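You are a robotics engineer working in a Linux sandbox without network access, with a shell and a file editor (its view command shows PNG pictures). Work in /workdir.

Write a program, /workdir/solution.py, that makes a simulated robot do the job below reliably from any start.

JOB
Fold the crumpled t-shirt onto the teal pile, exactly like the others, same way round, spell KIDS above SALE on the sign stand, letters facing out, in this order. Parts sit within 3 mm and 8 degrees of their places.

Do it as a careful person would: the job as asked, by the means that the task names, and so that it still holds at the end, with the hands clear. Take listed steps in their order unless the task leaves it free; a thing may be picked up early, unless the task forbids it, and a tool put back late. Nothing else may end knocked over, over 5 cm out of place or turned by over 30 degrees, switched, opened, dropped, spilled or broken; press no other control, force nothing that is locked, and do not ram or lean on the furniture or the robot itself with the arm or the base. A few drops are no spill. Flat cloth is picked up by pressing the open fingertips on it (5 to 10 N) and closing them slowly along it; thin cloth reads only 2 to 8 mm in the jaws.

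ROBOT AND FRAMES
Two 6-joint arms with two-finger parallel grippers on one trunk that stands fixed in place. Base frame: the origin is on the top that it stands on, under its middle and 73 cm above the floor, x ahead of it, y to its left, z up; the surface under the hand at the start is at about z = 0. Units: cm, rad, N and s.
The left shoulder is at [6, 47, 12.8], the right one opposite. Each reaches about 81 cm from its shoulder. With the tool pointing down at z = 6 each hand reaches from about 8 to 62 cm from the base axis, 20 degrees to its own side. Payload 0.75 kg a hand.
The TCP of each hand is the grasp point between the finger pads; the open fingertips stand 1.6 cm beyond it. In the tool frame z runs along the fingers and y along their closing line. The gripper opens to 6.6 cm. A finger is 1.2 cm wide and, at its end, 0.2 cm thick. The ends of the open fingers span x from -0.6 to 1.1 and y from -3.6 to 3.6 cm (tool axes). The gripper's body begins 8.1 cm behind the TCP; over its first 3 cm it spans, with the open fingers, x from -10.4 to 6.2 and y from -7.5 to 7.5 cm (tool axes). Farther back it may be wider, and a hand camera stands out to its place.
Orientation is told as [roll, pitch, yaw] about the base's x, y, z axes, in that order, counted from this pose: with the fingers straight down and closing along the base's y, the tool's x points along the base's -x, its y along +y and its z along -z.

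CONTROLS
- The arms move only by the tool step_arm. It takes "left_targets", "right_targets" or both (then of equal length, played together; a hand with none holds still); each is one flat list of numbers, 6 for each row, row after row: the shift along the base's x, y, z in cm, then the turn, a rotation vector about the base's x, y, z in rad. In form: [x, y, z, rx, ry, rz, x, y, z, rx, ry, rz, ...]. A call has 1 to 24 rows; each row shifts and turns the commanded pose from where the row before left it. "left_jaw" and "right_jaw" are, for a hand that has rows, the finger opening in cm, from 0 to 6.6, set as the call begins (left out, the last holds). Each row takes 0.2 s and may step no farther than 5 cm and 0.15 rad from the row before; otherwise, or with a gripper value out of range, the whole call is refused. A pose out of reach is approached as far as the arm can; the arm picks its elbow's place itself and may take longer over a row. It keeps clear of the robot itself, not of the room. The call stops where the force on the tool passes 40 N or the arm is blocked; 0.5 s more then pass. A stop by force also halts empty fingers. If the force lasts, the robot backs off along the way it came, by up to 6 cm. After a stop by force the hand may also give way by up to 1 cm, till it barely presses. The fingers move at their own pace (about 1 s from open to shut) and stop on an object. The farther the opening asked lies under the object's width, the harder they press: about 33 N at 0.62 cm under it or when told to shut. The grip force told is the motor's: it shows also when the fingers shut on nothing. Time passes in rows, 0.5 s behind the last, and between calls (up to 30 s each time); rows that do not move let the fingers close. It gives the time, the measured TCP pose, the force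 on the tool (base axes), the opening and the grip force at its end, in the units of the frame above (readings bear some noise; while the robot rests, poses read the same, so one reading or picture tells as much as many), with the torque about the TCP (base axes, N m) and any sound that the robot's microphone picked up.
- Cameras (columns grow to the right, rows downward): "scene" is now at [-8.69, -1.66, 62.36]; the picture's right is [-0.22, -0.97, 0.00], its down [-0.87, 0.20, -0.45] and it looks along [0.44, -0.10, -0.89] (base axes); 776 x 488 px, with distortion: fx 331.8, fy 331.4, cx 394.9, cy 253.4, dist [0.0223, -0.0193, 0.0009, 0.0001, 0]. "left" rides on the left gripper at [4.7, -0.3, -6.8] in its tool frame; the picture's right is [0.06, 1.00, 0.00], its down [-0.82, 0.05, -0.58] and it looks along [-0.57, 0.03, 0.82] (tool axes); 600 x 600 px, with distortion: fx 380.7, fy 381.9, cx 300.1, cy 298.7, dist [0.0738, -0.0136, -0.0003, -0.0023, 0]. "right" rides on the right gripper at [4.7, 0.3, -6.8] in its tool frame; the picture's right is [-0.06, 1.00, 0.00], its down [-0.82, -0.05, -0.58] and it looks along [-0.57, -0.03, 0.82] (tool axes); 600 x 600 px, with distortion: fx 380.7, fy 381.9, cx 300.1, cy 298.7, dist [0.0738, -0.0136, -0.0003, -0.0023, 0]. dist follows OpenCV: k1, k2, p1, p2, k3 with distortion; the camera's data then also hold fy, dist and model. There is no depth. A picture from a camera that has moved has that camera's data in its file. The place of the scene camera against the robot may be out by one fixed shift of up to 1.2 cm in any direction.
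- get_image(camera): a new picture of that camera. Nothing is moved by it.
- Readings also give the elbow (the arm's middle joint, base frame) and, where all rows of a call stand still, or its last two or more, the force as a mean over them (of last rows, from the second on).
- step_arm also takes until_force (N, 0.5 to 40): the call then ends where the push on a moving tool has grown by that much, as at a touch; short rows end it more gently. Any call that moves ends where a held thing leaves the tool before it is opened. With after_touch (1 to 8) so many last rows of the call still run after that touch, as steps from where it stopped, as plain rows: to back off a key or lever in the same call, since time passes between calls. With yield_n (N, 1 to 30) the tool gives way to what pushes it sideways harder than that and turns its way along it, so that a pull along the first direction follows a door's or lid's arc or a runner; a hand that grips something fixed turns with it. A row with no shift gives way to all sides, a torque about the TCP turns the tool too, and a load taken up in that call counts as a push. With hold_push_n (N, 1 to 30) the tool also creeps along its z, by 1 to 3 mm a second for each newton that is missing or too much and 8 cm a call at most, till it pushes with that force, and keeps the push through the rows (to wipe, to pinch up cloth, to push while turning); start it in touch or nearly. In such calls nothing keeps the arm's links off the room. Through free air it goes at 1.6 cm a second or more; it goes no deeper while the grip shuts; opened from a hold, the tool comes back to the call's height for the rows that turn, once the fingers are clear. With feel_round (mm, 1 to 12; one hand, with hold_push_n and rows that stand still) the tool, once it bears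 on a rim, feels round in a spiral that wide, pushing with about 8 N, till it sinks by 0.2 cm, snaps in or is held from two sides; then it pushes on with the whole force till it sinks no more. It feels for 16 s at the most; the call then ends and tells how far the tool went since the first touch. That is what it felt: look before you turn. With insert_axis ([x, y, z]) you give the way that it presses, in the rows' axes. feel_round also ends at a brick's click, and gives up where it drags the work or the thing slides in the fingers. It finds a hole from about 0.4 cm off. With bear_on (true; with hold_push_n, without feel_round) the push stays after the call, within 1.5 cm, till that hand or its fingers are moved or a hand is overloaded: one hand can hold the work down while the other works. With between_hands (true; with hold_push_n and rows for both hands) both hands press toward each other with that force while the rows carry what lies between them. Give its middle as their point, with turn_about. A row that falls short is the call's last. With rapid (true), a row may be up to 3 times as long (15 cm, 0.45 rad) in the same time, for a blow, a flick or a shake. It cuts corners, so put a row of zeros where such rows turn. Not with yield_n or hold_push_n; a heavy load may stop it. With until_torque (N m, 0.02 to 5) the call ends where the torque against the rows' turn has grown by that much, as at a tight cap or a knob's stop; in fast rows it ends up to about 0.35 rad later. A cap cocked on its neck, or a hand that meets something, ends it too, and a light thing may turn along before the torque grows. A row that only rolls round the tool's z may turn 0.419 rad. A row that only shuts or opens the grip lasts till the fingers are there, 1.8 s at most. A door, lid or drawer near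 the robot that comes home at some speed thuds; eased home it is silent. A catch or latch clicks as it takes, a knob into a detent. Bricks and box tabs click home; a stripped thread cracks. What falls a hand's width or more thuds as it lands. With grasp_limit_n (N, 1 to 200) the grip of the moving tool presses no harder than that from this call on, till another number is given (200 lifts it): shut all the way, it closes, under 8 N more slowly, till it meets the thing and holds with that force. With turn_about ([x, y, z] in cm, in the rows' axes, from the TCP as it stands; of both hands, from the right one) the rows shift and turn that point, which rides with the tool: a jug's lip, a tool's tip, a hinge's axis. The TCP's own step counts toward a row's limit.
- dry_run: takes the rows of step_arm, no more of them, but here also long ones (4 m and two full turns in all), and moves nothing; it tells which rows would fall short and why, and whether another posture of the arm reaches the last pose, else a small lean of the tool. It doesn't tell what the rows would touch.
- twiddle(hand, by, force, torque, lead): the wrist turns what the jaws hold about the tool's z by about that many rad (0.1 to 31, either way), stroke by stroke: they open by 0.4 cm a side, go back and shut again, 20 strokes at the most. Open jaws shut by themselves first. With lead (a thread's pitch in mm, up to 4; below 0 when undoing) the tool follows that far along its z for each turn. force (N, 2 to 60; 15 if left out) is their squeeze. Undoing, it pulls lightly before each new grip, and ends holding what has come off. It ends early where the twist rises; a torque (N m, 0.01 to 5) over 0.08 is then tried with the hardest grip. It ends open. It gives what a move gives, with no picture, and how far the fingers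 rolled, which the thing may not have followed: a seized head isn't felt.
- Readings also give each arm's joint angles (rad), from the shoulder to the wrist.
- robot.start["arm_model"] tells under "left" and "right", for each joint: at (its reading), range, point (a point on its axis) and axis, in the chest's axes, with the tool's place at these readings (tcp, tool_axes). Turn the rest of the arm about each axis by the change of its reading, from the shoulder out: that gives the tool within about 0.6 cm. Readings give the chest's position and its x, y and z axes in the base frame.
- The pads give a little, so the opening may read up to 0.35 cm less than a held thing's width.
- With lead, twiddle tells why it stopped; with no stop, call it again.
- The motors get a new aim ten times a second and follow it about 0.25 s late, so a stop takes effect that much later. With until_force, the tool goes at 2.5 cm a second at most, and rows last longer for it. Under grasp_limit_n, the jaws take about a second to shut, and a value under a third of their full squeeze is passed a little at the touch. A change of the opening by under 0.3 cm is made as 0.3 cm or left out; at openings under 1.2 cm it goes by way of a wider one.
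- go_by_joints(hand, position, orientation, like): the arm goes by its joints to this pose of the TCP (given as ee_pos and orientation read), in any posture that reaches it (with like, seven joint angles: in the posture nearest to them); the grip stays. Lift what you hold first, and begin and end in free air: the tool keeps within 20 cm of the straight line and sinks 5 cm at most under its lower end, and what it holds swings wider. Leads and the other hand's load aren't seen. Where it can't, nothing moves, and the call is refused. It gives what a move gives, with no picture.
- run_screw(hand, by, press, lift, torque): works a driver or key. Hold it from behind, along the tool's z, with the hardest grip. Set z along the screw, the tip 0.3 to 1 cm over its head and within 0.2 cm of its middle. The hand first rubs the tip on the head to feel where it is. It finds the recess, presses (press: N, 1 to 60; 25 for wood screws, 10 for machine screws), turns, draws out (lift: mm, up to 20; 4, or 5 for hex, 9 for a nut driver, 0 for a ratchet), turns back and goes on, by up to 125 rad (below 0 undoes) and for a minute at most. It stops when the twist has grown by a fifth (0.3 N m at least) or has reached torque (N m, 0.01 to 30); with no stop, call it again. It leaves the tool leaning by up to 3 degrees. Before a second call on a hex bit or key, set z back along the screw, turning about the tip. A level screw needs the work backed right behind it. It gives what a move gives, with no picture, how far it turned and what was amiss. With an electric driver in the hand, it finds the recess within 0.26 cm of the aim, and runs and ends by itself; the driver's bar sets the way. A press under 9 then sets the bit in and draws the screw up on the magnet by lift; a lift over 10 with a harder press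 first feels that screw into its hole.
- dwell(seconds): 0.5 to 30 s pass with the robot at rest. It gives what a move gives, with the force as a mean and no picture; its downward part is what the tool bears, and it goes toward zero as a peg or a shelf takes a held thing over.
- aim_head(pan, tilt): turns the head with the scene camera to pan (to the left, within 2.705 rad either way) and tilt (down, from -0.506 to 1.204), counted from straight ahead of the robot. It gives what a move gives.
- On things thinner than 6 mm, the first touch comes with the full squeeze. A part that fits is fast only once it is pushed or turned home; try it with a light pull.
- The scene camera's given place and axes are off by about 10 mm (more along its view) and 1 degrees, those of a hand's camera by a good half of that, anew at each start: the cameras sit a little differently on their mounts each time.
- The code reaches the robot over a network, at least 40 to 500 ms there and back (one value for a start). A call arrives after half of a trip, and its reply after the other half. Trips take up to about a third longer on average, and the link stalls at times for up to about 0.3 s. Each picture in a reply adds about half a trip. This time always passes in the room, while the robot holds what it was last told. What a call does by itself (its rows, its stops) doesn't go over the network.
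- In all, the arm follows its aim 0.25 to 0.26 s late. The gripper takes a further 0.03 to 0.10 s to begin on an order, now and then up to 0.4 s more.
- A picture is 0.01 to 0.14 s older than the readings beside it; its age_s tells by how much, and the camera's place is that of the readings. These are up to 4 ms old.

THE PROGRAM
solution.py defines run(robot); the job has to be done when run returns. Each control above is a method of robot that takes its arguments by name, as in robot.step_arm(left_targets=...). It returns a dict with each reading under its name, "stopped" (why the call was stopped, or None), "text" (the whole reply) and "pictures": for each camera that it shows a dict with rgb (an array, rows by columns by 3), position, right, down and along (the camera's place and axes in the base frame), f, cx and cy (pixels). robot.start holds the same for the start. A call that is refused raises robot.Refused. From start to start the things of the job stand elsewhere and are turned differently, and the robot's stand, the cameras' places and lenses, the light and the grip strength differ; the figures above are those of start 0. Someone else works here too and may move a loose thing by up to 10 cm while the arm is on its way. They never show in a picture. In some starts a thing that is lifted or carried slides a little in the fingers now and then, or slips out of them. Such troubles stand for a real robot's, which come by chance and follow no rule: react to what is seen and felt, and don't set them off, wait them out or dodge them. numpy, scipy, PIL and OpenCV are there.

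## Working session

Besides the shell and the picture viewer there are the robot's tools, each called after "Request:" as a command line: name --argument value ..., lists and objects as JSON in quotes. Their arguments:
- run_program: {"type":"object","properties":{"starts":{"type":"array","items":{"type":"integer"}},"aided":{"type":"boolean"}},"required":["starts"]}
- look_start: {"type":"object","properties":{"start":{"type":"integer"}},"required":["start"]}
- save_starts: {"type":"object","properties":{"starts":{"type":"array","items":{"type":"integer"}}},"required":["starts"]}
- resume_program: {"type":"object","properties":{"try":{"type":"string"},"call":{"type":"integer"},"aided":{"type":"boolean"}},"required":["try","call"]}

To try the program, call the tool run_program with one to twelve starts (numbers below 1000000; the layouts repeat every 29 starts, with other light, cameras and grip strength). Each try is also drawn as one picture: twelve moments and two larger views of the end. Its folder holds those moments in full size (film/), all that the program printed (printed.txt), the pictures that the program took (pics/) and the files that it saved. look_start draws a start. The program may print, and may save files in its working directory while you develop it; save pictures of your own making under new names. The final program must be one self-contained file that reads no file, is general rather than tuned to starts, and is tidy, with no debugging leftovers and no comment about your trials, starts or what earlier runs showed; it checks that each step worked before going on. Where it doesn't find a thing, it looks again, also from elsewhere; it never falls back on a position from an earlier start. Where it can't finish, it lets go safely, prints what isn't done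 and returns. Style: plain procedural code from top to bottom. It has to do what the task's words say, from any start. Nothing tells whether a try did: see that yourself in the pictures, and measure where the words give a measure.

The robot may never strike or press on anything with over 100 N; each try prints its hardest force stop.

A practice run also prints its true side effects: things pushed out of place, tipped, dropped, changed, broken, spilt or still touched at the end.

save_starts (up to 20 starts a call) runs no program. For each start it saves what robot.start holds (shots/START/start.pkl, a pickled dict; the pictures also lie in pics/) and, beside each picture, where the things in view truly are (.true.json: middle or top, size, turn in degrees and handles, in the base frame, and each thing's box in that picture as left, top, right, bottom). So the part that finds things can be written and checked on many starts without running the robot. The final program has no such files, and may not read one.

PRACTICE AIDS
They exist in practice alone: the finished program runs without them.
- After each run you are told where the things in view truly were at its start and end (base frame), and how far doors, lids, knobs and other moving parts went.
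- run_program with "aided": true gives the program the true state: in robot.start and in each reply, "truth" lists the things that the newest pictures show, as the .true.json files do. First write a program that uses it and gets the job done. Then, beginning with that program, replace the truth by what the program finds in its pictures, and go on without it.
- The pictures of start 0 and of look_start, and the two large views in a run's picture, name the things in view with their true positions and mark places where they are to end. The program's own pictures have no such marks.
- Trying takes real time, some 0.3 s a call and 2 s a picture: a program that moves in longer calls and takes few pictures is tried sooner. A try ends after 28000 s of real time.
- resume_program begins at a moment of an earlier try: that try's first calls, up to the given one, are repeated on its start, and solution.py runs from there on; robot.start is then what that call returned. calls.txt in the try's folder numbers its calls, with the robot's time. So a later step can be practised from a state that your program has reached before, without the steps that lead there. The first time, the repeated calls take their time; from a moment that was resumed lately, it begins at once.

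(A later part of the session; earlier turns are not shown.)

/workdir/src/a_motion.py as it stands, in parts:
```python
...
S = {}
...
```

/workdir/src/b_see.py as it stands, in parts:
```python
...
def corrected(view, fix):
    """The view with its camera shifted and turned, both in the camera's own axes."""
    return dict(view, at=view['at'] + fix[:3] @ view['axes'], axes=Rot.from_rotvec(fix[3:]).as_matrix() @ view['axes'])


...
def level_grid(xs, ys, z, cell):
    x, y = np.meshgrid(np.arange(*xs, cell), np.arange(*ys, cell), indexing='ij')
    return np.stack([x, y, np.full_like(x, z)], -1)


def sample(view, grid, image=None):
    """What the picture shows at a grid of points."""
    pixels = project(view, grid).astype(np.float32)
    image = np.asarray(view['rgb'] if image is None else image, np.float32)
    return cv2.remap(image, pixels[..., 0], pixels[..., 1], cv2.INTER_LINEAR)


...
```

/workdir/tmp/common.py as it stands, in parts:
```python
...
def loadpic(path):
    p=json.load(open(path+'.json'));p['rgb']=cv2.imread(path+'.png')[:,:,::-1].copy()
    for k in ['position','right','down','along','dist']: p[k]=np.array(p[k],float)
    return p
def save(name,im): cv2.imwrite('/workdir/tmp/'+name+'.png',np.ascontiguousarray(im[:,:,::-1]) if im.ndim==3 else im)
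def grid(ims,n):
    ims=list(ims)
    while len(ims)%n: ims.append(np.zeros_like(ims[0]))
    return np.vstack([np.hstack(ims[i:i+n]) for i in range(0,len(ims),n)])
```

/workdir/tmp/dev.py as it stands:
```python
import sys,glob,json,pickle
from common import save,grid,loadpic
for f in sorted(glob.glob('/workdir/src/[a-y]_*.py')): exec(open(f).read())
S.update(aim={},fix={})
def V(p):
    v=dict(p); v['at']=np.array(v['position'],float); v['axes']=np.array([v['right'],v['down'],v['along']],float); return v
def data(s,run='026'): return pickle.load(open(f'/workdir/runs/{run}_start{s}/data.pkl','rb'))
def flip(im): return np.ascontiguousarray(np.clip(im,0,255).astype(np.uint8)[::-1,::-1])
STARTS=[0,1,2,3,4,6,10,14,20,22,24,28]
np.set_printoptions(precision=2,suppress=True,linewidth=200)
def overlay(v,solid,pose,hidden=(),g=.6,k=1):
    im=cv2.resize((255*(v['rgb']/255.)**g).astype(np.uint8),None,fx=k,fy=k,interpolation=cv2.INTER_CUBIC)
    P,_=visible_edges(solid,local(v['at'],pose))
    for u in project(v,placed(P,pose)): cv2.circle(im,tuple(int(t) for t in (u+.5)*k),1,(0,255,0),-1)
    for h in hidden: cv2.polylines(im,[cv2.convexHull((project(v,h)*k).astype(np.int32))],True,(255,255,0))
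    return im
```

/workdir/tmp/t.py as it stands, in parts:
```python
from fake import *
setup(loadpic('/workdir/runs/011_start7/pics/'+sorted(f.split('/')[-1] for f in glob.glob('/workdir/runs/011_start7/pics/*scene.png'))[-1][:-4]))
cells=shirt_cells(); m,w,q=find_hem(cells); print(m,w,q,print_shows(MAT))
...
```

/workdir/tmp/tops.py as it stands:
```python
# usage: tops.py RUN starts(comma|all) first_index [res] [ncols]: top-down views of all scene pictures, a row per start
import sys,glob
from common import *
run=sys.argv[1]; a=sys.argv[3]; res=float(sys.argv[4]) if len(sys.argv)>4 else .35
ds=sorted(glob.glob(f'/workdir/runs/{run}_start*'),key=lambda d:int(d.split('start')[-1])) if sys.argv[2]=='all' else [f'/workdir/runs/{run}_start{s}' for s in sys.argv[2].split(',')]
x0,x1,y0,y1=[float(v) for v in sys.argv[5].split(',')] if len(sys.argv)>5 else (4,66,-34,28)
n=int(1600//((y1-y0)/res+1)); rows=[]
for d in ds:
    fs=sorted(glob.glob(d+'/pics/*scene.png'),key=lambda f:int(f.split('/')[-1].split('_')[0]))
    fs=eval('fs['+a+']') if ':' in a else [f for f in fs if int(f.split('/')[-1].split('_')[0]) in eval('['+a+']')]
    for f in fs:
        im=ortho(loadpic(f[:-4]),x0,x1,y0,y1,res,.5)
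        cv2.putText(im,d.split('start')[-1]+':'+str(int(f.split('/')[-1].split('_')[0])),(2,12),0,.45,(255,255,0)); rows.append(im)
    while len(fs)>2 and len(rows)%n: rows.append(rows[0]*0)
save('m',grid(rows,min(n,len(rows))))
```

```bash
cd /workdir; for s in 0 3 7 10 14 20 24 28; do echo "== $s"; grep -v -e TRUE -e '\] nip' -e '\] over' runs/028_start$s/log.txt | cut -c1-200 | sed 's/the force on the tool passed its limit at 40 N (the readings are from after the stop); the commanded pose is now the measured one/F40/'; done | cut -c1-170
```

```text
== 0
[19] fix [0.57, 0.07, 0.45, 0.29, 0.73, 0.97] [-0.17, 0.62, 0.13] [1.1, 0.16, -0.44]
[19] pile [34.28, 51.51, 0.0, 0.03, 0.0, 0.0] lane -2.0
[39] grip [33.53, 28.94, -0.09, -0.26, -0.02, -0.03] 0.8 3.56
[54] hem [31.51, -9.52] -1.31 0.49697918 print False
[124] hem [47.15, -0.24] 0.05 0.8589583
[148] hem [37.32, 9.85] 0.37 0.68916667
[173] hem [32.5, 11.11] 0.68 0.51
[199] hem [31.9, 10.66] 0.68 0.51145834
[223] hem [30.7, 10.2] 0.68 0.5078125
[229] hem [31.4, 10.07] 0.63 0.515 print False
[293] hem [41.1, 1.87] 0.47 0.784375
[318] hem [47.32, -0.79] 0.05 0.84802085
[346] hem [38.93, -8.6] -0.52 0.8148958
[371] hem [33.72, -18.17] -1.62 0.8365625
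[396] hem [37.34, -15.55] -1.31 0.86854166
[402] hem [37.72, -15.66] -1.31 0.8644792 print True
[467] hem [23.53, -2.22] 2.83 0.8152083
[509] hem [51.99, -4.96] -0.1 0.9384375
[515] hem [51.97, -4.87] -0.1 0.9376042 print False
[546] hem [55.5, -2.75] 0.0 0.95125 print False
[546] pose [13.07, -4.07, 0.0, 0.05, 0.0, 0.0] length 42.23 least 13.82 tips [-41.36, 6.57] [-42.52, -3.02] sides 28.75 31.25
[657] edges {'left': np.float64(10.387001688634944), 'right': np.float64(4.512403799154157)}
[694] push left [33.69, 64.23, 2.01, 1.6, -0.01, -0.46] aim [33.93, 64.51, 2.3] F [-2.0, -2.8, 1.4] w 6.6
[699] pushed left [34.09, 36.1, 1.94, 1.58, -0.02, -0.45] aim [34.28, 35.46, 2.3] F [-4.5, 4.1, 6.5] w 6.55
[705] pile [33.64, 25.87, 0.0, -0.09, 0.0, 0.0]
[705] fold 25.52 49.23
[705] edges {'left': np.float64(6.763384080787984), 'right': np.float64(18.767204816821156)}
[722] STOP None ['right hand out of reach, approached as far as the arm can: row 12 (row 12: the arm is stretched; short by 1.2 cm and 0.105 rad)'] [48.67, 27.44, 28.48, 
[723] STOP None ['right hand out of reach, approached as far as the arm can: row 1 (row 1: the arm is stretched; short by 2.6 cm and 0.052 rad)'] [48.58, 30.0, 28.6, -1.3
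[724] STOP None ['right hand out of reach, approached as far as the arm can: row 1 (row 1: the arm is stretched; short by 2.4 cm and 0.07 rad)'] [48.54, 30.97, 28.99, -1.
[725] STOP None ['right hand out of reach, approached as far as the arm can: row 1 (row 1: the arm is stretched; short by 2.5 cm and 0.052 rad)'] [48.33, 31.53, 29.12, -1
[726] STOP None ['right hand out of reach, approached as far as the arm can: row 1 (row 1: the arm is stretched; short by 2.6 cm and 0.07 rad)'] [48.3, 31.82, 29.05, -1.3
[727] STOP None ['right hand out of reach, approached as far as the arm can: row 1 (row 1: the arm is stretched; short by 2.7 cm and 0.052 rad)'] [48.17, 31.99, 28.96, -1
[727] hang left [48.17, 31.99, 28.96, -1.39, -0.1, -1.1] aim [48.17, 31.99, 28.96] F [4.7, 1.4, 0.6] w 0.35
[727] hang right [47.59, 12.6, 26.24, 1.22, 0.17, 1.17] aim [47.59, 12.6, 26.24] F [3.0, 2.2, -1.6] w 0.26
[728] STOP None ['right hand out of reach, approached as far as the arm can: row 1 (row 1: the arm is stretched; short by 1.6 cm and 0.035 rad)'] [47.73, 32.04, 27.42, -1
[729] STOP None ['right hand out of reach, approached as far as the arm can: row 1 (row 1: the arm is stretched; short by 3.1 cm and 0.052 rad)'] [47.47, 32.06, 25.69, -1
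[730] STOP None ['right hand out of reach, approached as far as the arm can: row 1 (row 1: the arm is stretched; short by 1.0 cm and 0.0 rad)'] [46.9, 32.29, 24.61, -1.38
[736] laid left [25.21, 33.97, 7.91, -0.12, -0.05, -0.58] aim [25.6, 33.89, 7.0] F [3.3, -0.1, -0.4] w 0.32
[736] laid right [24.38, 18.43, 7.29, -0.08, 0.08, 0.59] aim [24.35, 19.35, 7.0] F [-2.5, -8.8, -1.0] w 0.26
[750] push left [32.25, 13.18, 1.99, -1.7, 0.05, 0.46] aim [32.53, 12.92, 2.3] F [-1.8, 4.4, -0.3] w 6.59
[755] pushed left [34.18, 40.74, 1.95, -1.59, -0.01, 0.45] aim [34.56, 41.32, 2.3] F [3.1, -2.7, -2.0] w 6.59
== 3
[17] fix [0.33, 1.92, -0.68, -0.98, 0.82, 0.22] [-0.15, 0.34, -0.29] [-0.37, 0.29, -0.24]
[17] pile [32.58, 45.83, 0.0, 0.02, 0.0, 0.0] lane -5.0
[33] grip [35.88, 23.83, 0.41, 1.6, 0.01, -0.11] 0.81 3.58
[47] hem [31.83, -14.81] -1.47 0.5517708 print False
[63] STOP None ['left hand out of reach, approached as far as the arm can: row 19 (row 19: the arm is stretched; short by 0.4 cm and 0.122 rad)'] [36.87, -4.78, 52.14, -0
[64] STOP None ['left hand out of reach, approached as far as the arm can: row 1 (row 1: the arm is stretched; short by 0.5 cm and 0.122 rad)'] [37.0, -4.98, 51.56, -0.93
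[65] STOP None ['left hand out of reach, approached as far as the arm can: row 1 (row 1: the arm is stretched; short by 0.6 cm and 0.122 rad)'] [36.98, -4.88, 51.83, -0.9
[66] STOP None ['left hand out of reach, approached as far as the arm can: row 1 (row 1: the arm is stretched; short by 0.4 cm and 0.122 rad)'] [36.98, -4.87, 51.83, -0.9
[67] STOP None ['left hand out of reach, approached as far as the arm can: row 1 (row 1: the arm is stretched; short by 0.5 cm and 0.122 rad)'] [37.41, -5.61, 50.37, -0.9
[68] STOP None ['left hand out of reach, approached as far as the arm can: row 1 (row 1: the arm is stretched; short by 1.1 cm and 0.105 rad)'] [36.88, -4.66, 51.63, -0.9
[113] hem [46.03, -8.39] -0.16 0.7534375
[137] hem [35.08, 11.85] 1.73 0.87427086
[160] hem [38.54, -12.85] -0.58 0.8177083
[199] hem [32.37, 12.03] 1.68 0.84458333
[223] hem [21.0, -8.75] -3.14 0.8095833
[229] hem [20.5, -8.5] -3.14 0.8090625 print False
[259] STOP None ['left hand out of reach, approached as far as the arm can: row 22 (row 22: the arm is stretched; short by 0.3 cm and 0.105 rad)'] [37.05, -3.17, 52.36, -
[261] STOP None ['left hand out of reach, approached as far as the arm can: row 8 (row 8: the arm is stretched; short by 0.1 cm and 0.122 rad)'] [37.08, -3.16, 52.93, -0.
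[263] STOP None ['left hand out of reach, approached as far as the arm can: row 8 (row 8: the arm is stretched; short by 0.2 cm and 0.122 rad)'] [37.26, -2.95, 53.03, -0.
[266] STOP None ['left hand out of reach, approached as far as the arm can: row 8 (row 8: the arm is stretched; short by 0.1 cm and 0.122 rad)'] [37.3, -3.3, 52.47, -0.88
[268] STOP None ['left hand out of reach, approached as far as the arm can: row 8 (row 8: the arm is stretched; short by 0.2 cm and 0.122 rad)'] [36.96, -2.91, 53.55, -0.
[269] STOP None ['left hand out of reach, approached as far as the arm can: row 1 (row 1: the arm is stretched; short by 0.2 cm and 0.122 rad)'] [37.38, -3.62, 52.0, -0.8
[315] hem [23.99, -7.04] -2.98 0.85729164
[355] hem [34.5, -20.5] -1.57 0.9452083
[362] hem [49.86, -5.51] -0.05 0.9440625 print False
[375] the hem cannot be picked up
[383] hem [49.9, -4.99] -0.05 0.9515625 print False
[383] pose [19.06, -4.15, 0.0, -0.03, 0.0, 0.0] length 30.99 least 15.14 tips [-30.45, 5.33] [-30.24, -6.52] sides 30.84 31.38
[406] STOP None ['left hand out of reach, approached as far as the arm can: row 9 (row 9: joint 2 at its end (1 is at the shoulder); short by 0.4 cm and 0.07 rad)'] [49.5
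[406] STOP stopped in row 1 (left hand): F40 [] [49.19, -16.19, 15.52, -1.
[406] the cloth has slipped
[416] hem [31.06, 11.05] 1.88 0.77260417 print False
[434] STOP None ['left hand out of reach, approached as far as the arm can: row 21 (row 21: the arm is stretched; short by 0.3 cm and 0.087 rad)'] [37.06, -3.75, 52.1, -0
[435] STOP None ['left hand out of reach, approached as far as the arm can: row 1 (row 1: the arm is stretched; short by 0.4 cm and 0.105 rad)'] [37.12, -3.89, 51.6, -0.9
[436] STOP None ['left hand out of reach, approached as far as the arm can: row 1 (row 1: the arm is stretched; short by 0.5 cm and 0.105 rad)'] [37.27, -4.12, 51.13, -0.
[438] STOP None ['left hand out of reach, approached as far as the arm can: row 8 (row 8: the arm is stretched; short by 0.2 cm and 0.105 rad)'] [36.74, -3.22, 53.5, -0.9
[439] STOP None ['left hand out of reach, approached as far as the arm can: row 1 (row 1: the arm is stretched; short by 0.3 cm and 0.122 rad)'] [36.88, -3.42, 52.9, -0.9
[440] STOP None ['left hand out of reach, approached as far as the arm can: row 1 (row 1: the arm is stretched; short by 0.2 cm and 0.105 rad)'] [37.04, -3.78, 52.14, -0.
[486] hem [44.95, -5.11] 0.26 0.80895835
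[510] hem [36.66, -22.5] -1.31 0.89635414
[516] hem [36.48, -22.43] -1.31 0.92552084 print False
[547] hem [57.25, -5.0] 0.0 0.928125 print False
[547] pose [20.19, -1.8, 0.0, -0.12, 0.0, 0.0] length 37.29 least 13.02 tips [-38.54, 4.7] [-35.04, -1.45] sides 26.75 29.0
[575] STOP None ["right hand out of reach, approached as far as the arm can: row 1 (row 1: the arm can't take that pose from this posture; short by 0.0 cm and 0.052 rad)"
[580] hem [54.96, -5.23] -0.1 0.8745833 print False
[598] STOP None ['left hand out of reach, approached as far as the arm can: row 20 (row 20: the arm is stretched; short by 0.2 cm and 0.105 rad)'] [36.88, -4.13, 52.27, -
[599] STOP None ['left hand out of reach, approached as far as the arm can: row 1 (row 1: the arm is stretched; short by 0.2 cm and 0.105 rad)'] [37.04, -4.31, 51.69, -0.
[600] STOP None ['left hand out of reach, approached as far as the arm can: row 1 (row 1: the arm is stretched; short by 0.5 cm and 0.105 rad)'] [36.96, -4.07, 51.97, -0.
[601] STOP None ['left hand out of reach, approached as far as the arm can: row 1 (row 1: the arm is stretched; short by 0.5 cm and 0.105 rad)'] [37.0, -4.21, 51.54, -0.9
[602] STOP None ['left hand out of reach, approached as far as the arm can: row 1 (row 1: the arm is stretched; short by 0.5 cm and 0.105 rad)'] [36.83, -3.94, 51.75, -0.
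[602] STOP None ['left hand out of reach, approached as far as the arm can: row 1 (row 1: the arm is stretched; short by 0.6 cm and 0.105 rad)'] [37.26, -4.55, 50.61, -0.
[666] hem [43.75, -5.75] 0.0 0.8246875
[690] hem [36.67, -0.29] 0.31 0.5494792
[714] hem [55.31, -6.03] -0.05 0.8226042
[738] hem [42.96, -2.2] 0.37 0.8413542
[762] hem [46.25, -1.74] 0.1 0.8975
[768] hem [46.46, -2.17] 0.05 0.87041664 print False
[783] STOP None ['left hand out of reach, approached as far as the arm can: row 22 (row 22: the arm is stretched; short by 0.3 cm and 0.105 rad)'] [37.13, -3.24, 52.16, -
[786] STOP None ['left hand out of reach, approached as far as the arm can: row 8 (row 8: the arm is stretched; short by 0.2 cm and 0.122 rad)'] [37.05, -3.06, 52.87, -0.
[788] STOP None ['left hand out of reach, approached as far as the arm can: row 8 (row 8: the arm is stretched; short by 0.2 cm and 0.122 rad)'] [37.14, -3.04, 52.87, -0.
[790] STOP None ['left hand out of reach, approached as far as the arm can: row 8 (row 8: the arm is stretched; short by 0.2 cm and 0.122 rad)'] [37.01, -3.11, 53.03, -0.
[793] STOP None ['left hand out of reach, approached as far as the arm can: row 8 (row 8: the arm is stretched; short by 0.1 cm and 0.122 rad)'] [37.13, -3.12, 53.05, -0.
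[795] STOP None ['left hand out of reach, approached as far as the arm can: row 8 (row 8: the arm is stretched; short by 0.2 cm and 0.122 rad)'] [37.2, -3.02, 53.07, -0.9
[841] hem [38.9, -10.98] -0.89 0.7740625
[865] hem [42.43, -16.6] -1.1 0.8513542
[890] hem [49.75, -5.25] 0.0 0.95489585
[896] TROUBLE the shirt cannot be spread
== 7
[18] fix [-0.36, -0.2, -0.75, -0.43, 0.6, -0.11] [-0.15, 0.31, -0.16] [-0.29, 0.18, -0.11]
[18] pile [33.42, 42.76, 0.0, -0.02, 0.0, 0.0] lane -5.0
[32] grip [31.96, 18.0, -0.02, 2.6, -0.01, -0.0] 0.77 3.56
[46] hem [32.31, -19.26] -1.26 0.50104165 print False
[64] STOP None ['left hand out of reach, approached as far as the arm can: row 19 (row 19: the arm is stretched; short by 0.3 cm and 0.122 rad)'] [37.08, -4.75, 51.78, -0
[65] STOP None ['left hand out of reach, approached as far as the arm can: row 1 (row 1: the arm is stretched; short by 0.4 cm and 0.122 rad)'] [37.09, -4.75, 51.78, -0.9
[66] STOP None ['left hand out of reach, approached as far as the arm can: row 1 (row 1: the arm is stretched; short by 0.5 cm and 0.122 rad)'] [37.09, -4.75, 51.78, -0.9
[67] STOP None ['left hand out of reach, approached as far as the arm can: row 1 (row 1: the arm is stretched; short by 0.5 cm and 0.122 rad)'] [37.09, -4.75, 51.78, -0.9
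[68] STOP None ['left hand out of reach, approached as far as the arm can: row 1 (row 1: the arm is stretched; short by 0.5 cm and 0.122 rad)'] [37.1, -4.75, 51.78, -0.93
[69] STOP None ['left hand out of reach, approached as far as the arm can: row 1 (row 1: the arm is stretched; short by 0.4 cm and 0.122 rad)'] [37.1, -4.75, 51.79, -0.93
[115] hem [49.51, -0.37] 0.16 0.8596875
[171] hem [47.25, -4.5] 0.0 0.9265625
[177] hem [32.65, -20.96] -1.52 0.93635416 print False
[184] STOP None ['left hand out of reach, approached as far as the arm can: row 8 (row 8: joint 2 at its end (1 is at the shoulder); short by 0.2 cm and 0.105 rad)'] [19.
[186] STOP None ['left hand out of reach, approached as far as the arm can: row 4 (row 4: joint 2 at its end (1 is at the shoulder); short by 0.2 cm and 0.087 rad)'] [19.
[187] STOP None ['left hand out of reach, approached as far as the arm can: row 1 (row 1: joint 2 at its end (1 is at the shoulder); short by 0.2 cm and 0.105 rad)'] [19.
[188] STOP None ['left hand out of reach, approached as far as the arm can: row 1 (row 1: joint 2 at its end (1 is at the shoulder); short by 0.2 cm and 0.087 rad)'] [19.
[188] STOP None ['left hand out of reach, approached as far as the arm can: row 1 (row 1: joint 2 at its end (1 is at the shoulder); short by 0.3 cm and 0.087 rad)'] [19.
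[189] STOP None ['left hand out of reach, approached as far as the arm can: row 1 (row 1: joint 2 at its end (1 is at the shoulder); short by 0.3 cm and 0.087 rad)'] [19.
[190] STOP None ['left hand out of reach, approached as far as the arm can: row 2 (row 2: joint 2 at its end (1 is at the shoulder); short by 0.0 cm and 0.0 rad)'] [19.09
[192] STOP None ['left hand out of reach, approached as far as the arm can: row 2 (row 2: joint 2 at its end (1 is at the shoulder); short by 0.0 cm and 0.0 rad)'] [18.99
[192] the hem cannot be picked up
[200] hem [32.64, -20.96] -1.52 0.9371875 print False
[206] STOP None ['left hand out of reach, approached as far as the arm can: row 3 (row 3: joint 2 at its end (1 is at the shoulder); short by 0.6 cm and 0.105 rad)'] [19.
[207] STOP None ['left hand out of reach, approached as far as the arm can: row 1 (row 1: joint 2 at its end (1 is at the shoulder); short by 0.9 cm and 0.122 rad)'] [19.
[208] STOP None ['left hand out of reach, approached as far as the arm can: row 1 (row 1: joint 2 at its end (1 is at the shoulder); short by 0.4 cm and 0.122 rad)'] [19.
[209] STOP None ['left hand out of reach, approached as far as the arm can: row 1 (row 1: joint 2 at its end (1 is at the shoulder); short by 0.4 cm and 0.122 rad)'] [19.
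[210] STOP None ['left hand out of reach, approached as far as the arm can: row 1 (row 1: joint 2 at its end (1 is at the shoulder); short by 0.8 cm and 0.122 rad)'] [19.
[211] STOP None ['left hand out of reach, approached as far as the arm can: row 1 (row 1: joint 2 at its end (1 is at the shoulder); short by 0.3 cm and 0.105 rad)'] [18.
[212] STOP None ['left hand out of reach, approached as far as the arm can: row 2 (row 2: joint 2 at its end (1 is at the shoulder); short by 0.0 cm and 0.0 rad)'] [18.97
< truncated lines 144-198 >
...nd (1 is at the shoulder); short by 0.0 cm and 0.0 rad)'] [21.5
[190] the hem cannot be picked up
[198] hem [35.0, 13.25] 1.57 0.940625 print False
[212] the hem cannot be picked up
[224] hem [36.5, 14.25] 1.57 0.9402083 print False
[239] STOP None ['right hand out of reach, approached as far as the arm can: row 2 (row 2: joint 2 at its end (1 is at the shoulder); short by 0.0 cm and 0.0 rad)'] [20.9
[239] the hem cannot be picked up
[248] hem [37.0, 14.75] 1.57 0.93302083 print False
[262] STOP None ['right hand out of reach, approached as far as the arm can: row 2 (row 2: joint 2 at its end (1 is at the shoulder); short by 0.0 cm and 0.0 rad)'] [21.0
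[262] the hem cannot be picked up
[271] hem [36.75, 15.25] 1.57 0.93833333 print False
[288] STOP None ['left hand out of reach, approached as far as the arm can: row 22 (row 22: the arm is stretched; short by 0.4 cm and 0.14 rad)'] [37.01, -0.73, 51.99, -0
[291] STOP None ['left hand out of reach, approached as far as the arm can: row 12 (row 12: the arm is stretched; short by 0.1 cm and 0.087 rad)'] [37.83, -1.21, 54.5, -0
[294] STOP None ['left hand out of reach, approached as far as the arm can: row 10 (row 10: the arm is stretched; short by 0.1 cm and 0.105 rad)'] [37.75, -1.2, 54.38, -0
[305] STOP None ['left hand out of reach, approached as far as the arm can: row 19 (row 19: the arm is stretched; short by 0.0 cm and 0.122 rad)'] [37.9, -1.31, 54.6, -0.
[312] STOP None ['left hand out of reach, approached as far as the arm can: row 5 (row 5: the arm is stretched; short by 0.0 cm and 0.122 rad)'] [37.91, -1.18, 54.69, -0.
[314] STOP None ['left hand out of reach, approached as far as the arm can: row 1 (row 1: the arm is stretched; short by 0.1 cm and 0.122 rad)'] [37.9, -1.15, 54.66, -0.9
[368] hem [46.52, -5.55] -0.16 0.8571875
[394] hem [36.46, 11.43] 1.47 0.93333334
[401] hem [49.7, -6.67] -0.1 0.9303125 print False
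[407] STOP stopped in row 3 (right hand): the force on the tool passed its limit at 48 N (the readings are from after the stop); the commanded pose is now the measured on
[411] the hem cannot be picked up
[418] hem [49.7, -6.67] -0.1 0.93114585 print False
[418] pose [20.53, 1.0, 0.0, -0.26, 0.0, 0.0] length 30.05 least 13.2 tips [-29.94, 9.5] [-28.98, -2.47] sides 31.42 32.14
[424] STOP stopped in row 3 (right hand): the force on the tool passed its limit at 50 N (the readings are from after the stop); the commanded pose is now the measured on
[428] the hem cannot be picked up
[435] hem [49.7, -6.67] -0.1 0.93291664 print False
[435] pose [20.49, 1.05, 0.0, -0.26, 0.0, 0.0] length 30.23 least 13.18 tips [-30.05, 9.61] [-28.99, -2.52] sides 31.37 32.14
[446] the hem cannot be picked up
[454] TROUBLE the shirt cannot be spread
== 14
[17] fix [-0.06, 0.45, 1.96, -0.84, -0.17, -0.13] [0.76, -0.14, -0.88] [0.08, 0.29, 0.14]
[17] pile [32.9, 49.77, 0.0, -0.01, 0.0, 0.0] lane -2.0
[32] grip [33.75, 31.33, -0.06, 1.57, 0.01, 0.04] 0.81 3.57
[45] hem [29.02, -9.15] -1.47 0.48822916 print False
[102] hem [49.82, 2.52] 0.21 0.845625
[125] hem [52.35, -2.62] 0.05 0.91770834
[131] hem [52.25, -3.25] 0.0 0.9167708 print False
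[164] hem [37.58, -18.2] -1.62 0.9458333 print True
[197] hem [57.03, -0.22] -0.05 0.94947916 print False
[197] pose [19.42, 3.27, 0.0, -0.1, 0.0, 0.0] length 37.87 least 10.42 tips [-37.06, 3.59] [-37.51, -2.38] sides 28.57 31.89
[226] hem [55.97, -0.96] -0.05 0.94197917 print False
[226] pose [19.16, 4.89, 0.0, -0.17, 0.0, 0.0] length 37.55 least 11.06 tips [-36.58, 6.54] [-37.02, -2.44] sides 29.08 33.62
[236] the hem cannot be picked up
[242] hem [56.01, -0.47] -0.05 0.95625 print False
[304] hem [45.54, 3.22] 0.21 0.84729165
[327] hem [33.25, 14.75] 1.57 0.94447917
[333] hem [33.25, 15.0] 1.57 0.93427086 print False
[346] the hem cannot be picked up
[354] hem [49.0, -0.5] 0.0 0.93083334 print False
[354] pose [17.98, 4.07, 0.0, -0.14, 0.0, 0.0] length 31.31 least 12.99 tips [-31.09, 9.52] [-30.06, -1.87] sides 31.25 31.75
[383] hem [55.25, -2.25] 0.0 0.9427083 print False
[383] pose [14.57, -4.01, 0.0, 0.03, 0.0, 0.0] length 40.52 least 14.08 tips [-41.69, 3.98] [-38.54, -9.3] sides 31.0 31.5
[412] TROUBLE the shirt cannot be spread
== 20
[19] fix [1.48, 0.62, 0.35, 0.32, 0.26, 0.12] [-0.26, -0.38, -0.36] [-0.36, -0.21, 0.32]
[19] pile [29.77, 46.95, 0.0, -0.04, 0.0, 0.0] lane -5.0
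[29] the hand does not see the stand
[48] grip [25.7, 24.53, -0.08, 1.6, -0.0, -0.01] 0.78 3.55
[60] hem [25.98, -14.57] -1.41 0.5434375 print False
[80] STOP stopped in row 20 (left hand): F40 ['left hand out of reach, app
[80] the cloth has slipped
[89] hem [25.25, 3.5] -3.14 0.49520832 print False
[108] STOP stopped in row 21 (left hand): F40 ['left hand out of reach, ap
[108] the cloth has slipped
[117] hem [26.01, -0.46] -2.41 0.46927083 print False
[136] STOP stopped in row 22 (left hand): F40 ['left hand out of reach, ap
[136] the cloth has slipped
[144] hem [24.08, -0.37] -2.36 0.46645832 print True
[163] STOP stopped in row 20 (left hand): F40 ['left hand out of reach, ap
[163] the cloth has slipped
[172] hem [26.0, 3.25] -3.14 0.54333335 print False
[187] STOP stopped in row 21 (left hand): F40 ['left hand out of reach, ap
[187] the cloth has slipped
[196] hem [25.13, 3.89] -2.72 0.5386458 print False
[210] STOP stopped in row 21 (left hand): F40 ['left hand out of reach, ap
[210] the cloth has slipped
[219] hem [25.5, 4.5] -3.14 0.531875 print False
[234] STOP stopped in row 21 (left hand): F40 ['left hand out of reach, ap
[234] the cloth has slipped
[243] hem [30.16, -5.55] -1.47 0.47427082 print False
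[261] STOP stopped in row 21 (left hand): F40 ['left hand out of reach, ap
[261] the cloth has slipped
[270] hem [25.45, -1.42] -1.99 0.44520834 print False
[285] STOP stopped in row 21 (left hand): the force on the tool passed its limit at 41 N (the readings are from after the stop); the commanded pose is now the measured on
[285] the cloth has slipped
[294] TROUBLE the shirt cannot be spread
== 24
[19] fix [-0.59, -1.79, 0.87, -1.34, 0.45, 0.33] [0.2, 0.12, -0.05] [0.08, -0.25, 1.68]
[19] pile [32.17, 41.23, 0.0, 0.15, 0.0, 0.0] lane -5.0
[38] grip [35.76, 21.66, -0.22, 2.97, -0.0, 0.04] 0.78 3.55
[54] hem [39.36, -20.17] -0.79 0.56385416 print False
[70] STOP None ['left hand out of reach, approached as far as the arm can: row 18 (row 18: the arm is stretched; short by 0.3 cm and 0.105 rad)'] [37.1, -4.95, 51.95, -0.
[71] STOP None ['left hand out of reach, approached as far as the arm can: row 1 (row 1: the arm is stretched; short by 0.5 cm and 0.122 rad)'] [37.12, -4.94, 51.59, -0.9
[72] STOP None ['left hand out of reach, approached as far as the arm can: row 1 (row 1: the arm is stretched; short by 0.6 cm and 0.122 rad)'] [37.49, -5.56, 50.21, -0.9
[73] STOP None ['left hand out of reach, approached as far as the arm can: row 1 (row 1: the arm is stretched; short by 1.0 cm and 0.105 rad)'] [37.46, -5.53, 50.3, -0.93
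[74] STOP None ['left hand out of reach, approached as far as the arm can: row 1 (row 1: the arm is stretched; short by 1.0 cm and 0.105 rad)'] [37.46, -5.52, 50.32, -0.9
[75] STOP None ['left hand out of reach, approached as far as the arm can: row 1 (row 1: the arm is stretched; short by 1.0 cm and 0.105 rad)'] [37.46, -5.51, 50.34, -0.9
[131] hem [52.0, -6.25] 0.0 0.9234375
[138] hem [52.0, -6.25] 0.0 0.9247917 print False
[170] hem [55.68, -4.87] -0.05 0.9398958 print False
[170] pose [13.31, -2.36, 0.0, -0.06, 0.0, 0.0] length 42.15 least 15.1 tips [-41.89, 4.85] [-42.0, -5.18] sides 30.59 32.73
[262] edges {'left': np.float64(9.398387113425873), 'right': np.float64(4.246813547302249)}
[300] push left [29.94, 53.73, 2.07, 1.72, 0.03, -0.46] aim [30.24, 54.09, 2.3] F [-1.9, -1.4, 1.7] w 6.59
[304] pushed left [31.83, 32.72, 1.78, 1.57, -0.04, -0.45] aim [32.17, 32.42, 2.3] F [-2.2, 1.4, 0.9] w 6.59
[310] pile [34.78, 23.0, 0.0, 0.07, 0.0, 0.0]
[310] fold 25.24 48.35
[310] edges {'left': np.float64(7.852416926983222), 'right': np.float64(11.43806915967669)}
[328] STOP None ['right hand out of reach, approached as far as the arm can: row 11 (row 11: the arm is stretched; short by 0.8 cm and 0.105 rad)'] [48.78, 25.79, 28.22, 
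[329] STOP None ['right hand out of reach, approached as far as the arm can: row 1 (row 1: the arm is stretched; short by 1.6 cm and 0.122 rad)'] [48.53, 27.41, 28.72, -1
[330] STOP None ['right hand out of reach, approached as far as the arm can: row 1 (row 1: the arm is stretched; short by 1.9 cm and 0.087 rad)'] [48.29, 28.43, 28.81, -1
[331] STOP None ['right hand out of reach, approached as far as the arm can: row 1 (row 1: the arm is stretched; short by 2.7 cm and 0.122 rad)'] [48.07, 29.47, 28.95, -1
[332] STOP None ['right hand out of reach, approached as far as the arm can: row 1 (row 1: the arm is stretched; short by 2.5 cm and 0.122 rad)'] [48.08, 30.15, 28.96, -1
[333] STOP None ['right hand out of reach, approached as far as the arm can: row 1 (row 1: the arm is stretched; short by 2.5 cm and 0.122 rad)'] [48.01, 30.59, 29.0, -1.
[333] hang left [48.01, 30.59, 29.0, -1.25, 0.06, -1.1] aim [48.01, 30.59, 29.0] F [6.6, -5.3, -1.0] w 0.22
[333] hang right [47.7, 11.99, 28.26, 1.36, 0.12, 1.25] aim [47.7, 11.99, 28.26] F [-1.5, 3.5, 1.7] w 0.21
[334] STOP None ['right hand out of reach, approached as far as the arm can: row 1 (row 1: the arm is stretched; short by 1.5 cm and 0.052 rad)'] [47.55, 30.89, 27.74, -1
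[335] STOP None ['right hand out of reach, approached as far as the arm can: row 1 (row 1: the arm is stretched; short by 1.6 cm and 0.07 rad)'] [47.4, 31.05, 26.86, -1.2
[336] STOP None ['right hand out of reach, approached as far as the arm can: row 1 (row 1: the arm is stretched; short by 2.6 cm and 0.105 rad)'] [47.26, 31.11, 25.38, -1
[337] STOP None ['right hand out of reach, approached as far as the arm can: row 1 (row 1: the arm is stretched; short by 4.7 cm and 0.122 rad)'] [46.68, 31.27, 23.5, -1.
[343] laid left [25.88, 31.07, 7.85, 0.07, 0.04, -0.55] aim [25.58, 29.66, 7.0] F [3.2, -2.9, -0.2] w 0.22
[343] laid right [27.92, 13.43, 8.1, 0.09, -0.03, 0.56] aim [26.63, 15.09, 7.0] F [-2.8, -3.2, -1.8] w 0.21
[358] push left [35.87, 10.68, 1.88, -1.52, 0.01, 0.45] aim [35.72, 10.04, 2.3] F [-3.2, 7.2, 2.9] w 6.58
[361] pushed left [33.4, 30.34, 1.99, -1.45, -0.02, 0.44] aim [33.68, 31.14, 2.3] F [3.0, -7.2, 6.2] w 6.58
== 28
[17] fix [-0.21, -0.25, -1.1, -1.26, 0.47, -0.3] [-0.07, -0.14, 0.23] [0.2, 0.22, 1.64]
[17] pile [34.64, 41.03, 0.0, -0.08, 0.0, 0.0] lane -5.0
[33] grip [32.39, 18.48, 0.38, 0.57, -0.08, -0.05] 0.77 3.54
[46] hem [33.49, -19.45] -1.2 0.51114583 print False
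[62] STOP None ['left hand out of reach, approached as far as the arm can: row 19 (row 19: the arm is stretched; short by 0.4 cm and 0.14 rad)'] [36.88, -4.73, 51.85, -0.
[63] STOP None ['left hand out of reach, approached as far as the arm can: row 1 (row 1: the arm is stretched; short by 0.5 cm and 0.122 rad)'] [36.88, -4.73, 51.85, -0.9
[64] STOP None ['left hand out of reach, approached as far as the arm can: row 1 (row 1: the arm is stretched; short by 0.5 cm and 0.122 rad)'] [36.89, -4.73, 51.85, -0.9
[64] STOP None ['left hand out of reach, approached as far as the arm can: row 1 (row 1: the arm is stretched; short by 0.5 cm and 0.122 rad)'] [36.8, -4.73, 51.76, -0.93
[65] STOP None ['left hand out of reach, approached as far as the arm can: row 1 (row 1: the arm is stretched; short by 0.5 cm and 0.122 rad)'] [37.2, -5.1, 50.62, -0.93,
[66] STOP None ['left hand out of reach, approached as far as the arm can: row 1 (row 1: the arm is stretched; short by 0.8 cm and 0.122 rad)'] [37.19, -5.09, 50.65, -0.9
[114] hem [26.63, -4.41] -3.09 0.853125
[137] hem [38.0, 11.75] 1.57 0.9482292
[143] hem [37.75, 11.5] 1.57 0.9214583 print False
[155] STOP None ['right hand out of reach, approached as far as the arm can: row 2 (row 2: joint 2 at its end (1 is at the shoulder); short by 0.0 cm and 0.0 rad)'] [23.1
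[155] the hem cannot be picked up
[162] hem [54.55, -3.64] 0.05 0.9066667 print False
[162] pose [22.65, -5.83, 0.0, 0.09, 0.0, 0.0] length 31.87 least 15.27 tips [-31.32, 6.72] [-31.59, -9.51] sides 32.31 32.88
[192] hem [55.5, -5.25] 0.0 0.92854166 print True
[221] hem [55.87, -4.84] -0.05 0.935625 print True
[247] hem [56.08, -4.63] -0.05 0.94375 print True
[262] STOP None ['left hand out of reach, approached as far as the arm can: row 22 (row 22: the arm is stretched; short by 0.3 cm and 0.105 rad)'] [36.97, -3.27, 52.03, -
[264] STOP None ['left hand out of reach, approached as far as the arm can: row 8 (row 8: the arm is stretched; short by 0.2 cm and 0.122 rad)'] [37.28, -3.14, 52.69, -0.
[266] STOP None ['left hand out of reach, approached as far as the arm can: row 8 (row 8: the arm is stretched; short by 0.2 cm and 0.122 rad)'] [37.22, -2.93, 52.89, -0.
[268] STOP None ['left hand out of reach, approached as far as the arm can: row 8 (row 8: the arm is stretched; short by 0.1 cm and 0.122 rad)'] [37.39, -3.09, 52.89, -0.
[271] STOP None ['left hand out of reach, approached as far as the arm can: row 8 (row 8: the arm is stretched; short by 0.1 cm and 0.122 rad)'] [37.03, -3.11, 52.95, -0.
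[273] STOP None ['left hand out of reach, approached as far as the arm can: row 8 (row 8: the arm is stretched; short by 0.1 cm and 0.122 rad)'] [37.17, -3.02, 52.97, -0.
[318] hem [48.0, -4.5] 0.0 0.85802084
[355] hem [19.04, -8.27] -2.93 0.7784375
[378] hem [20.75, -6.75] -3.14 0.6322917
[405] hem [32.32, -19.72] -1.78 0.8305208
[428] hem [39.91, 0.25] 0.31 0.8475
[434] hem [40.17, 0.59] 0.31 0.805625 print False
[448] STOP None ['left hand out of reach, approached as far as the arm can: row 22 (row 22: the arm is stretched; short by 0.2 cm and 0.087 rad)'] [36.93, -3.21, 51.98, -
[450] STOP None ['left hand out of reach, approached as far as the arm can: row 8 (row 8: the arm is stretched; short by 0.2 cm and 0.105 rad)'] [37.24, -2.92, 52.79, -0.
[453] STOP None ['left hand out of reach, approached as far as the arm can: row 8 (row 8: the arm is stretched; short by 0.2 cm and 0.122 rad)'] [37.28, -2.94, 53.08, -0.
[455] STOP None ['left hand out of reach, approached as far as the arm can: row 8 (row 8: the arm is stretched; short by 0.1 cm and 0.122 rad)'] [37.27, -2.97, 53.06, -0.
[458] STOP None ['left hand out of reach, approached as far as the arm can: row 8 (row 8: the arm is stretched; short by 0.1 cm and 0.122 rad)'] [37.1, -3.08, 53.03, -0.9
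[460] STOP None ['left hand out of reach, approached as far as the arm can: row 8 (row 8: the arm is stretched; short by 0.1 cm and 0.122 rad)'] [37.26, -3.3, 52.61, -0.9
[504] hem [25.11, -3.61] 3.09 0.851875
[542] hem [36.5, -21.23] -1.52 0.91322917
[548] hem [35.75, 11.5] 1.57 0.9142708 print False
[560] the hem cannot be picked up
[566] hem [35.68, 12.69] 1.62 0.91864586 print False
[579] the hem cannot be picked up
[586] TROUBLE the shirt cannot be spread
```

```bash
cd /workdir
cd tmp && python tops.py 028 24 '-24:' .31 && grep -e nip -e over ../runs/028_start24/log.txt | tail -18 | cut -c1-130
```

```text
[99] nip right [29.67, -6.82, 1.89, 1.03, 0.0, 0.01] aim [29.67, -6.82, 1.39] F [0.0, -0.6, 5.1] w 0.46
[121] nip left [39.61, -2.98, 1.54, -0.97, 0.1, -0.15] aim [39.61, -2.98, 1.04] F [-3.3, 4.3, 4.8] w 0.3
[152] nip left [50.11, 7.22, 1.7, -0.0, 0.16, -0.0] aim [50.11, 7.22, 1.2] F [-2.1, 1.0, 5.3] w 0.61
[152] nip right [50.15, -19.83, 1.86, 0.01, 0.0, 0.0] aim [50.15, -19.83, 1.36] F [2.8, 2.5, 5.8] w 0.35
[184] nip left [25.76, 14.04, 1.82, -0.06, -0.0, 0.01] aim [25.76, 14.04, 1.32] F [-0.3, 2.4, 6.0] w 0.45
[188] over left [24.97, 0.28, 2.64, -0.05, -0.02, -0.27] aim [24.99, 0.19, 2.8] F [0.5, -0.1, 2.4] w 0.42
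[206] nip left [53.4, 9.04, 1.71, -0.06, 0.2, -0.02] aim [53.4, 9.04, 1.21] F [-3.2, 2.9, 5.2] w 0.42
[209] over left [53.37, 1.69, 2.48, -0.06, 0.14, -0.41] aim [53.28, 1.42, 2.8] F [-8.3, 6.2, -0.5] w 0.42
[226] nip right [23.9, -19.73, 2.38, -0.06, 0.0, -0.0] aim [23.9, -19.73, 1.88] F [-0.4, 0.5, 5.5] w 0.34
[230] over right [24.29, -7.05, 2.6, -0.07, 0.01, 0.26] aim [24.55, -6.9, 2.8] F [-2.2, -2.4, 3.4] w 0.34
[250] nip right [52.26, -16.08, 1.74, -0.06, -0.0, 0.0] aim [52.26, -16.08, 1.24] F [2.2, 1.6, 5.1] w 0.56
[254] over right [52.29, -13.89, 2.86, -0.07, -0.01, 0.26] aim [52.33, -13.72, 2.8] F [-2.2, -1.1, -1.2] w 0.35
[277] nip left [19.7, 6.0, 1.79, -3.21, -0.02, -0.17] aim [19.7, 6.0, 1.29] F [-0.7, 10.8, 5.0] w 0.35
[277] nip right [19.28, -6.31, 2.54, 3.06, 0.01, 0.18] aim [19.28, -6.31, 2.04] F [0.4, -9.9, 3.4] w 0.19
[285] over left [58.03, 3.47, 3.62, -0.06, 0.09, -0.73] aim [58.81, 4.19, 4.0] F [-7.3, 4.4, 0.8] w 0.34
[285] over right [56.74, -8.83, 3.87, -0.05, 0.03, 0.67] aim [57.96, -9.38, 4.0] F [-7.7, -2.8, 1.5] w 0.19
[321] nip left [41.26, 2.9, 1.44, -0.05, -0.02, -0.17] aim [41.26, 2.9, 0.94] F [-2.7, 3.4, 7.4] w 0.29
[321] nip right [40.52, -9.76, 2.31, -0.06, 0.01, 0.18] aim [40.52, -9.76, 1.81] F [-3.6, -4.5, 5.5] w 0.24
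```

View /workdir/tmp/m.png

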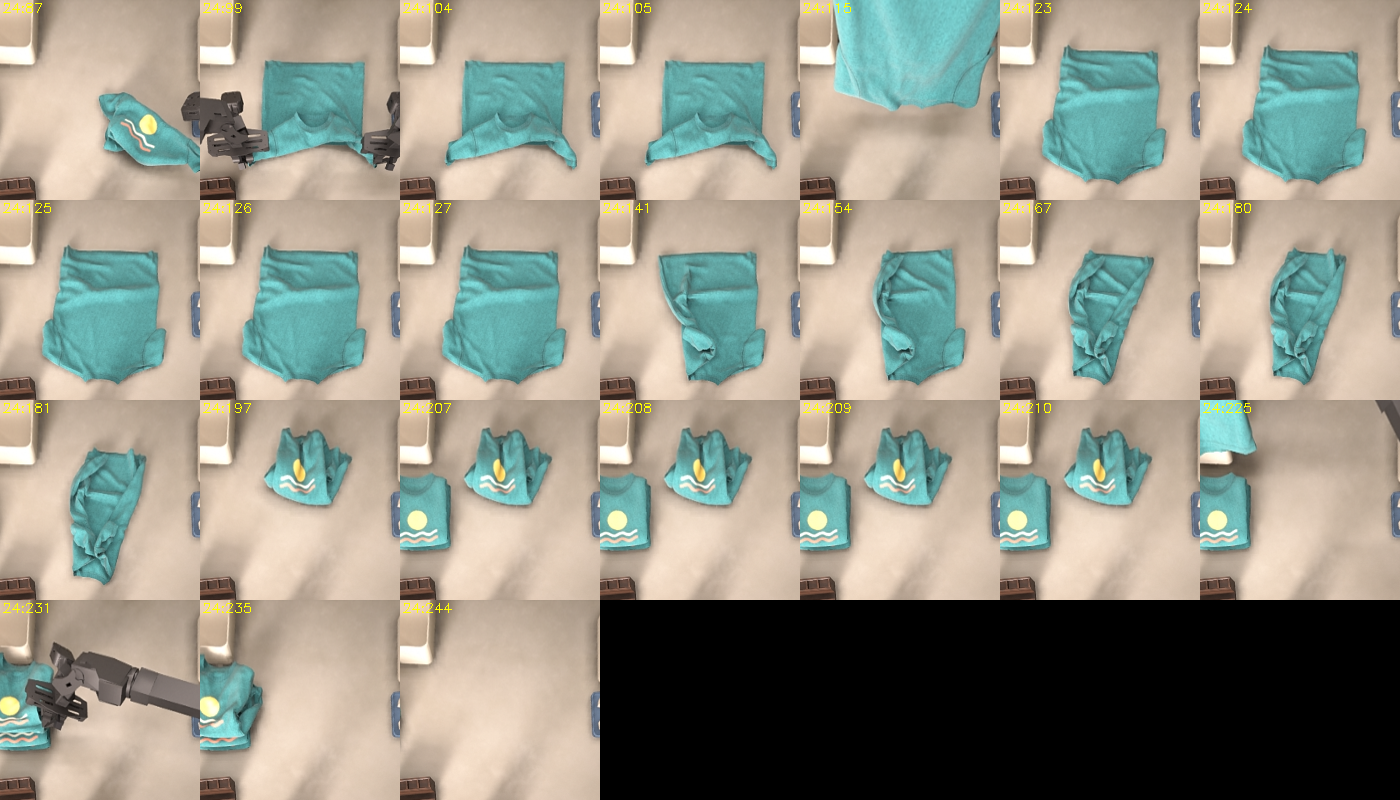

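```bash
cd /workdir/tmp && ls ../runs/028_start0/pics/*scene.png | tail -24 | sed 's/.*\///;s/_scene.png//' | tr '\n' ' '; cat > tops2.py <<'E'
# usage: tops2.py res x0,x1,y0,y1 ncols RUN:start:i,j,k ...   (corrected camera, 10 cm ticks)
import sys,glob
from dev import *
res=float(sys.argv[1]); x0,x1,y0,y1=[float(v) for v in sys.argv[2].split(',')]; n=int(sys.argv[3]); rows=[]
for a in sys.argv[4:]:
    run,s,idx=a.split(':',2); d=f'/workdir/runs/{run}_start{s}'
    fs=sorted(glob.glob(d+'/pics/*scene.png'),key=lambda f:int(f.split('/')[-1].split('_')[0]))
    num=lambda f:int(f.split('/')[-1].split('_')[0])
    fs=eval('fs['+idx+']') if ':' in idx else [f for f in fs if num(f) in eval('['+idx+']')]
    try: fix=pickle.load(open(d+'/S.pkl','rb'))['fix']['scene']
    except FileNotFoundError: fix=np.zeros(6)
    last=-9
    for f in fs:
        skip=':' in idx and num(f)==last+1; last=num(f)
        if skip: continue
        v=corrected(V(loadpic(f[:-4])),fix); im=flip(sample(v,level_grid((x0,x1),(y0,y1),.4,res)))
        H,W=im.shape[:2]
        for x in range(-100,100,10):
            for y in range(-100,100,10): cv2.circle(im,(int(W-1-(y-y0)/res),int(H-1-(x-x0)/res)),1,(255,0,0) if y else (255,255,255),-1)
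        cv2.putText(im,f'{s}:{num(f)}',(2,12),0,.45,(255,255,0)); rows.append(im)
save('m',grid(rows,min(n,len(rows))))
E
python tops2.py .16 8,60,-28,22 5 028:24:127,141,154,167,180 028:0:-17:-9; grep -e nip -e over ../runs/028_start0/log.txt | tail -18 | head -12| cut -c1-130
```

```text
315 316 325 332 333 334 335 336 348 359 371 380 389 400 401 415 424 425 426 427 441 447 451 460 [499] nip right [37.47, -16.97, 1.98, 1.36, -0.0, 0.01] aim [37.47, -16.97, 1.48] F [0.7, 0.3, 6.2] w 0.35
[529] nip left [51.76, 8.21, 1.89, -0.11, 0.15, -0.02] aim [51.76, 8.21, 1.39] F [3.8, -3.3, 5.4] w 0.28
[529] nip right [48.37, -16.6, 1.72, -0.11, -0.0, -0.0] aim [48.37, -16.6, 1.22] F [1.3, 0.5, 6.8] w 0.22
[556] nip left [23.75, 14.18, 2.38, 0.05, -0.0, 0.0] aim [23.75, 14.18, 1.88] F [-0.5, 0.4, 5.7] w 0.35
[560] over left [24.63, -0.6, 2.83, 0.05, 0.02, -0.27] aim [24.42, -0.73, 2.8] F [0.1, 2.4, 3.7] w 0.34
[581] nip left [51.78, 8.9, 1.83, 0.04, 0.15, 0.01] aim [51.78, 8.9, 1.33] F [-6.9, 4.8, 6.1] w 0.43
[583] over left [52.39, 7.19, 2.79, 0.05, 0.01, -0.27] aim [52.32, 6.96, 2.8] F [2.0, -1.9, 0.8] w 0.41
[600] nip right [25.24, -19.24, 1.85, 0.05, -0.0, -0.0] aim [25.24, -19.24, 1.35] F [-0.2, -0.8, 6.7] w 0.32
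[604] over right [24.76, -8.28, 2.88, 0.05, -0.01, 0.28] aim [24.79, -8.34, 2.8] F [-0.1, 1.2, 1.2] w 0.32
[618] nip right [53.04, -12.64, 1.61, 0.06, 0.1, 0.01] aim [53.04, -12.64, 1.11] F [-2.5, -1.3, 7.3] w 0.0
[634] nip right [53.24, -12.71, 1.6, 0.04, 0.1, 0.01] aim [53.24, -12.71, 1.1] F [-2.0, -0.7, 6.5] w 0.0
[650] nip right [53.23, -12.47, 1.62, 0.05, 0.1, 0.0] aim [53.23, -12.47, 1.12] F [1.4, 1.4, 8.1] w 0.0
```

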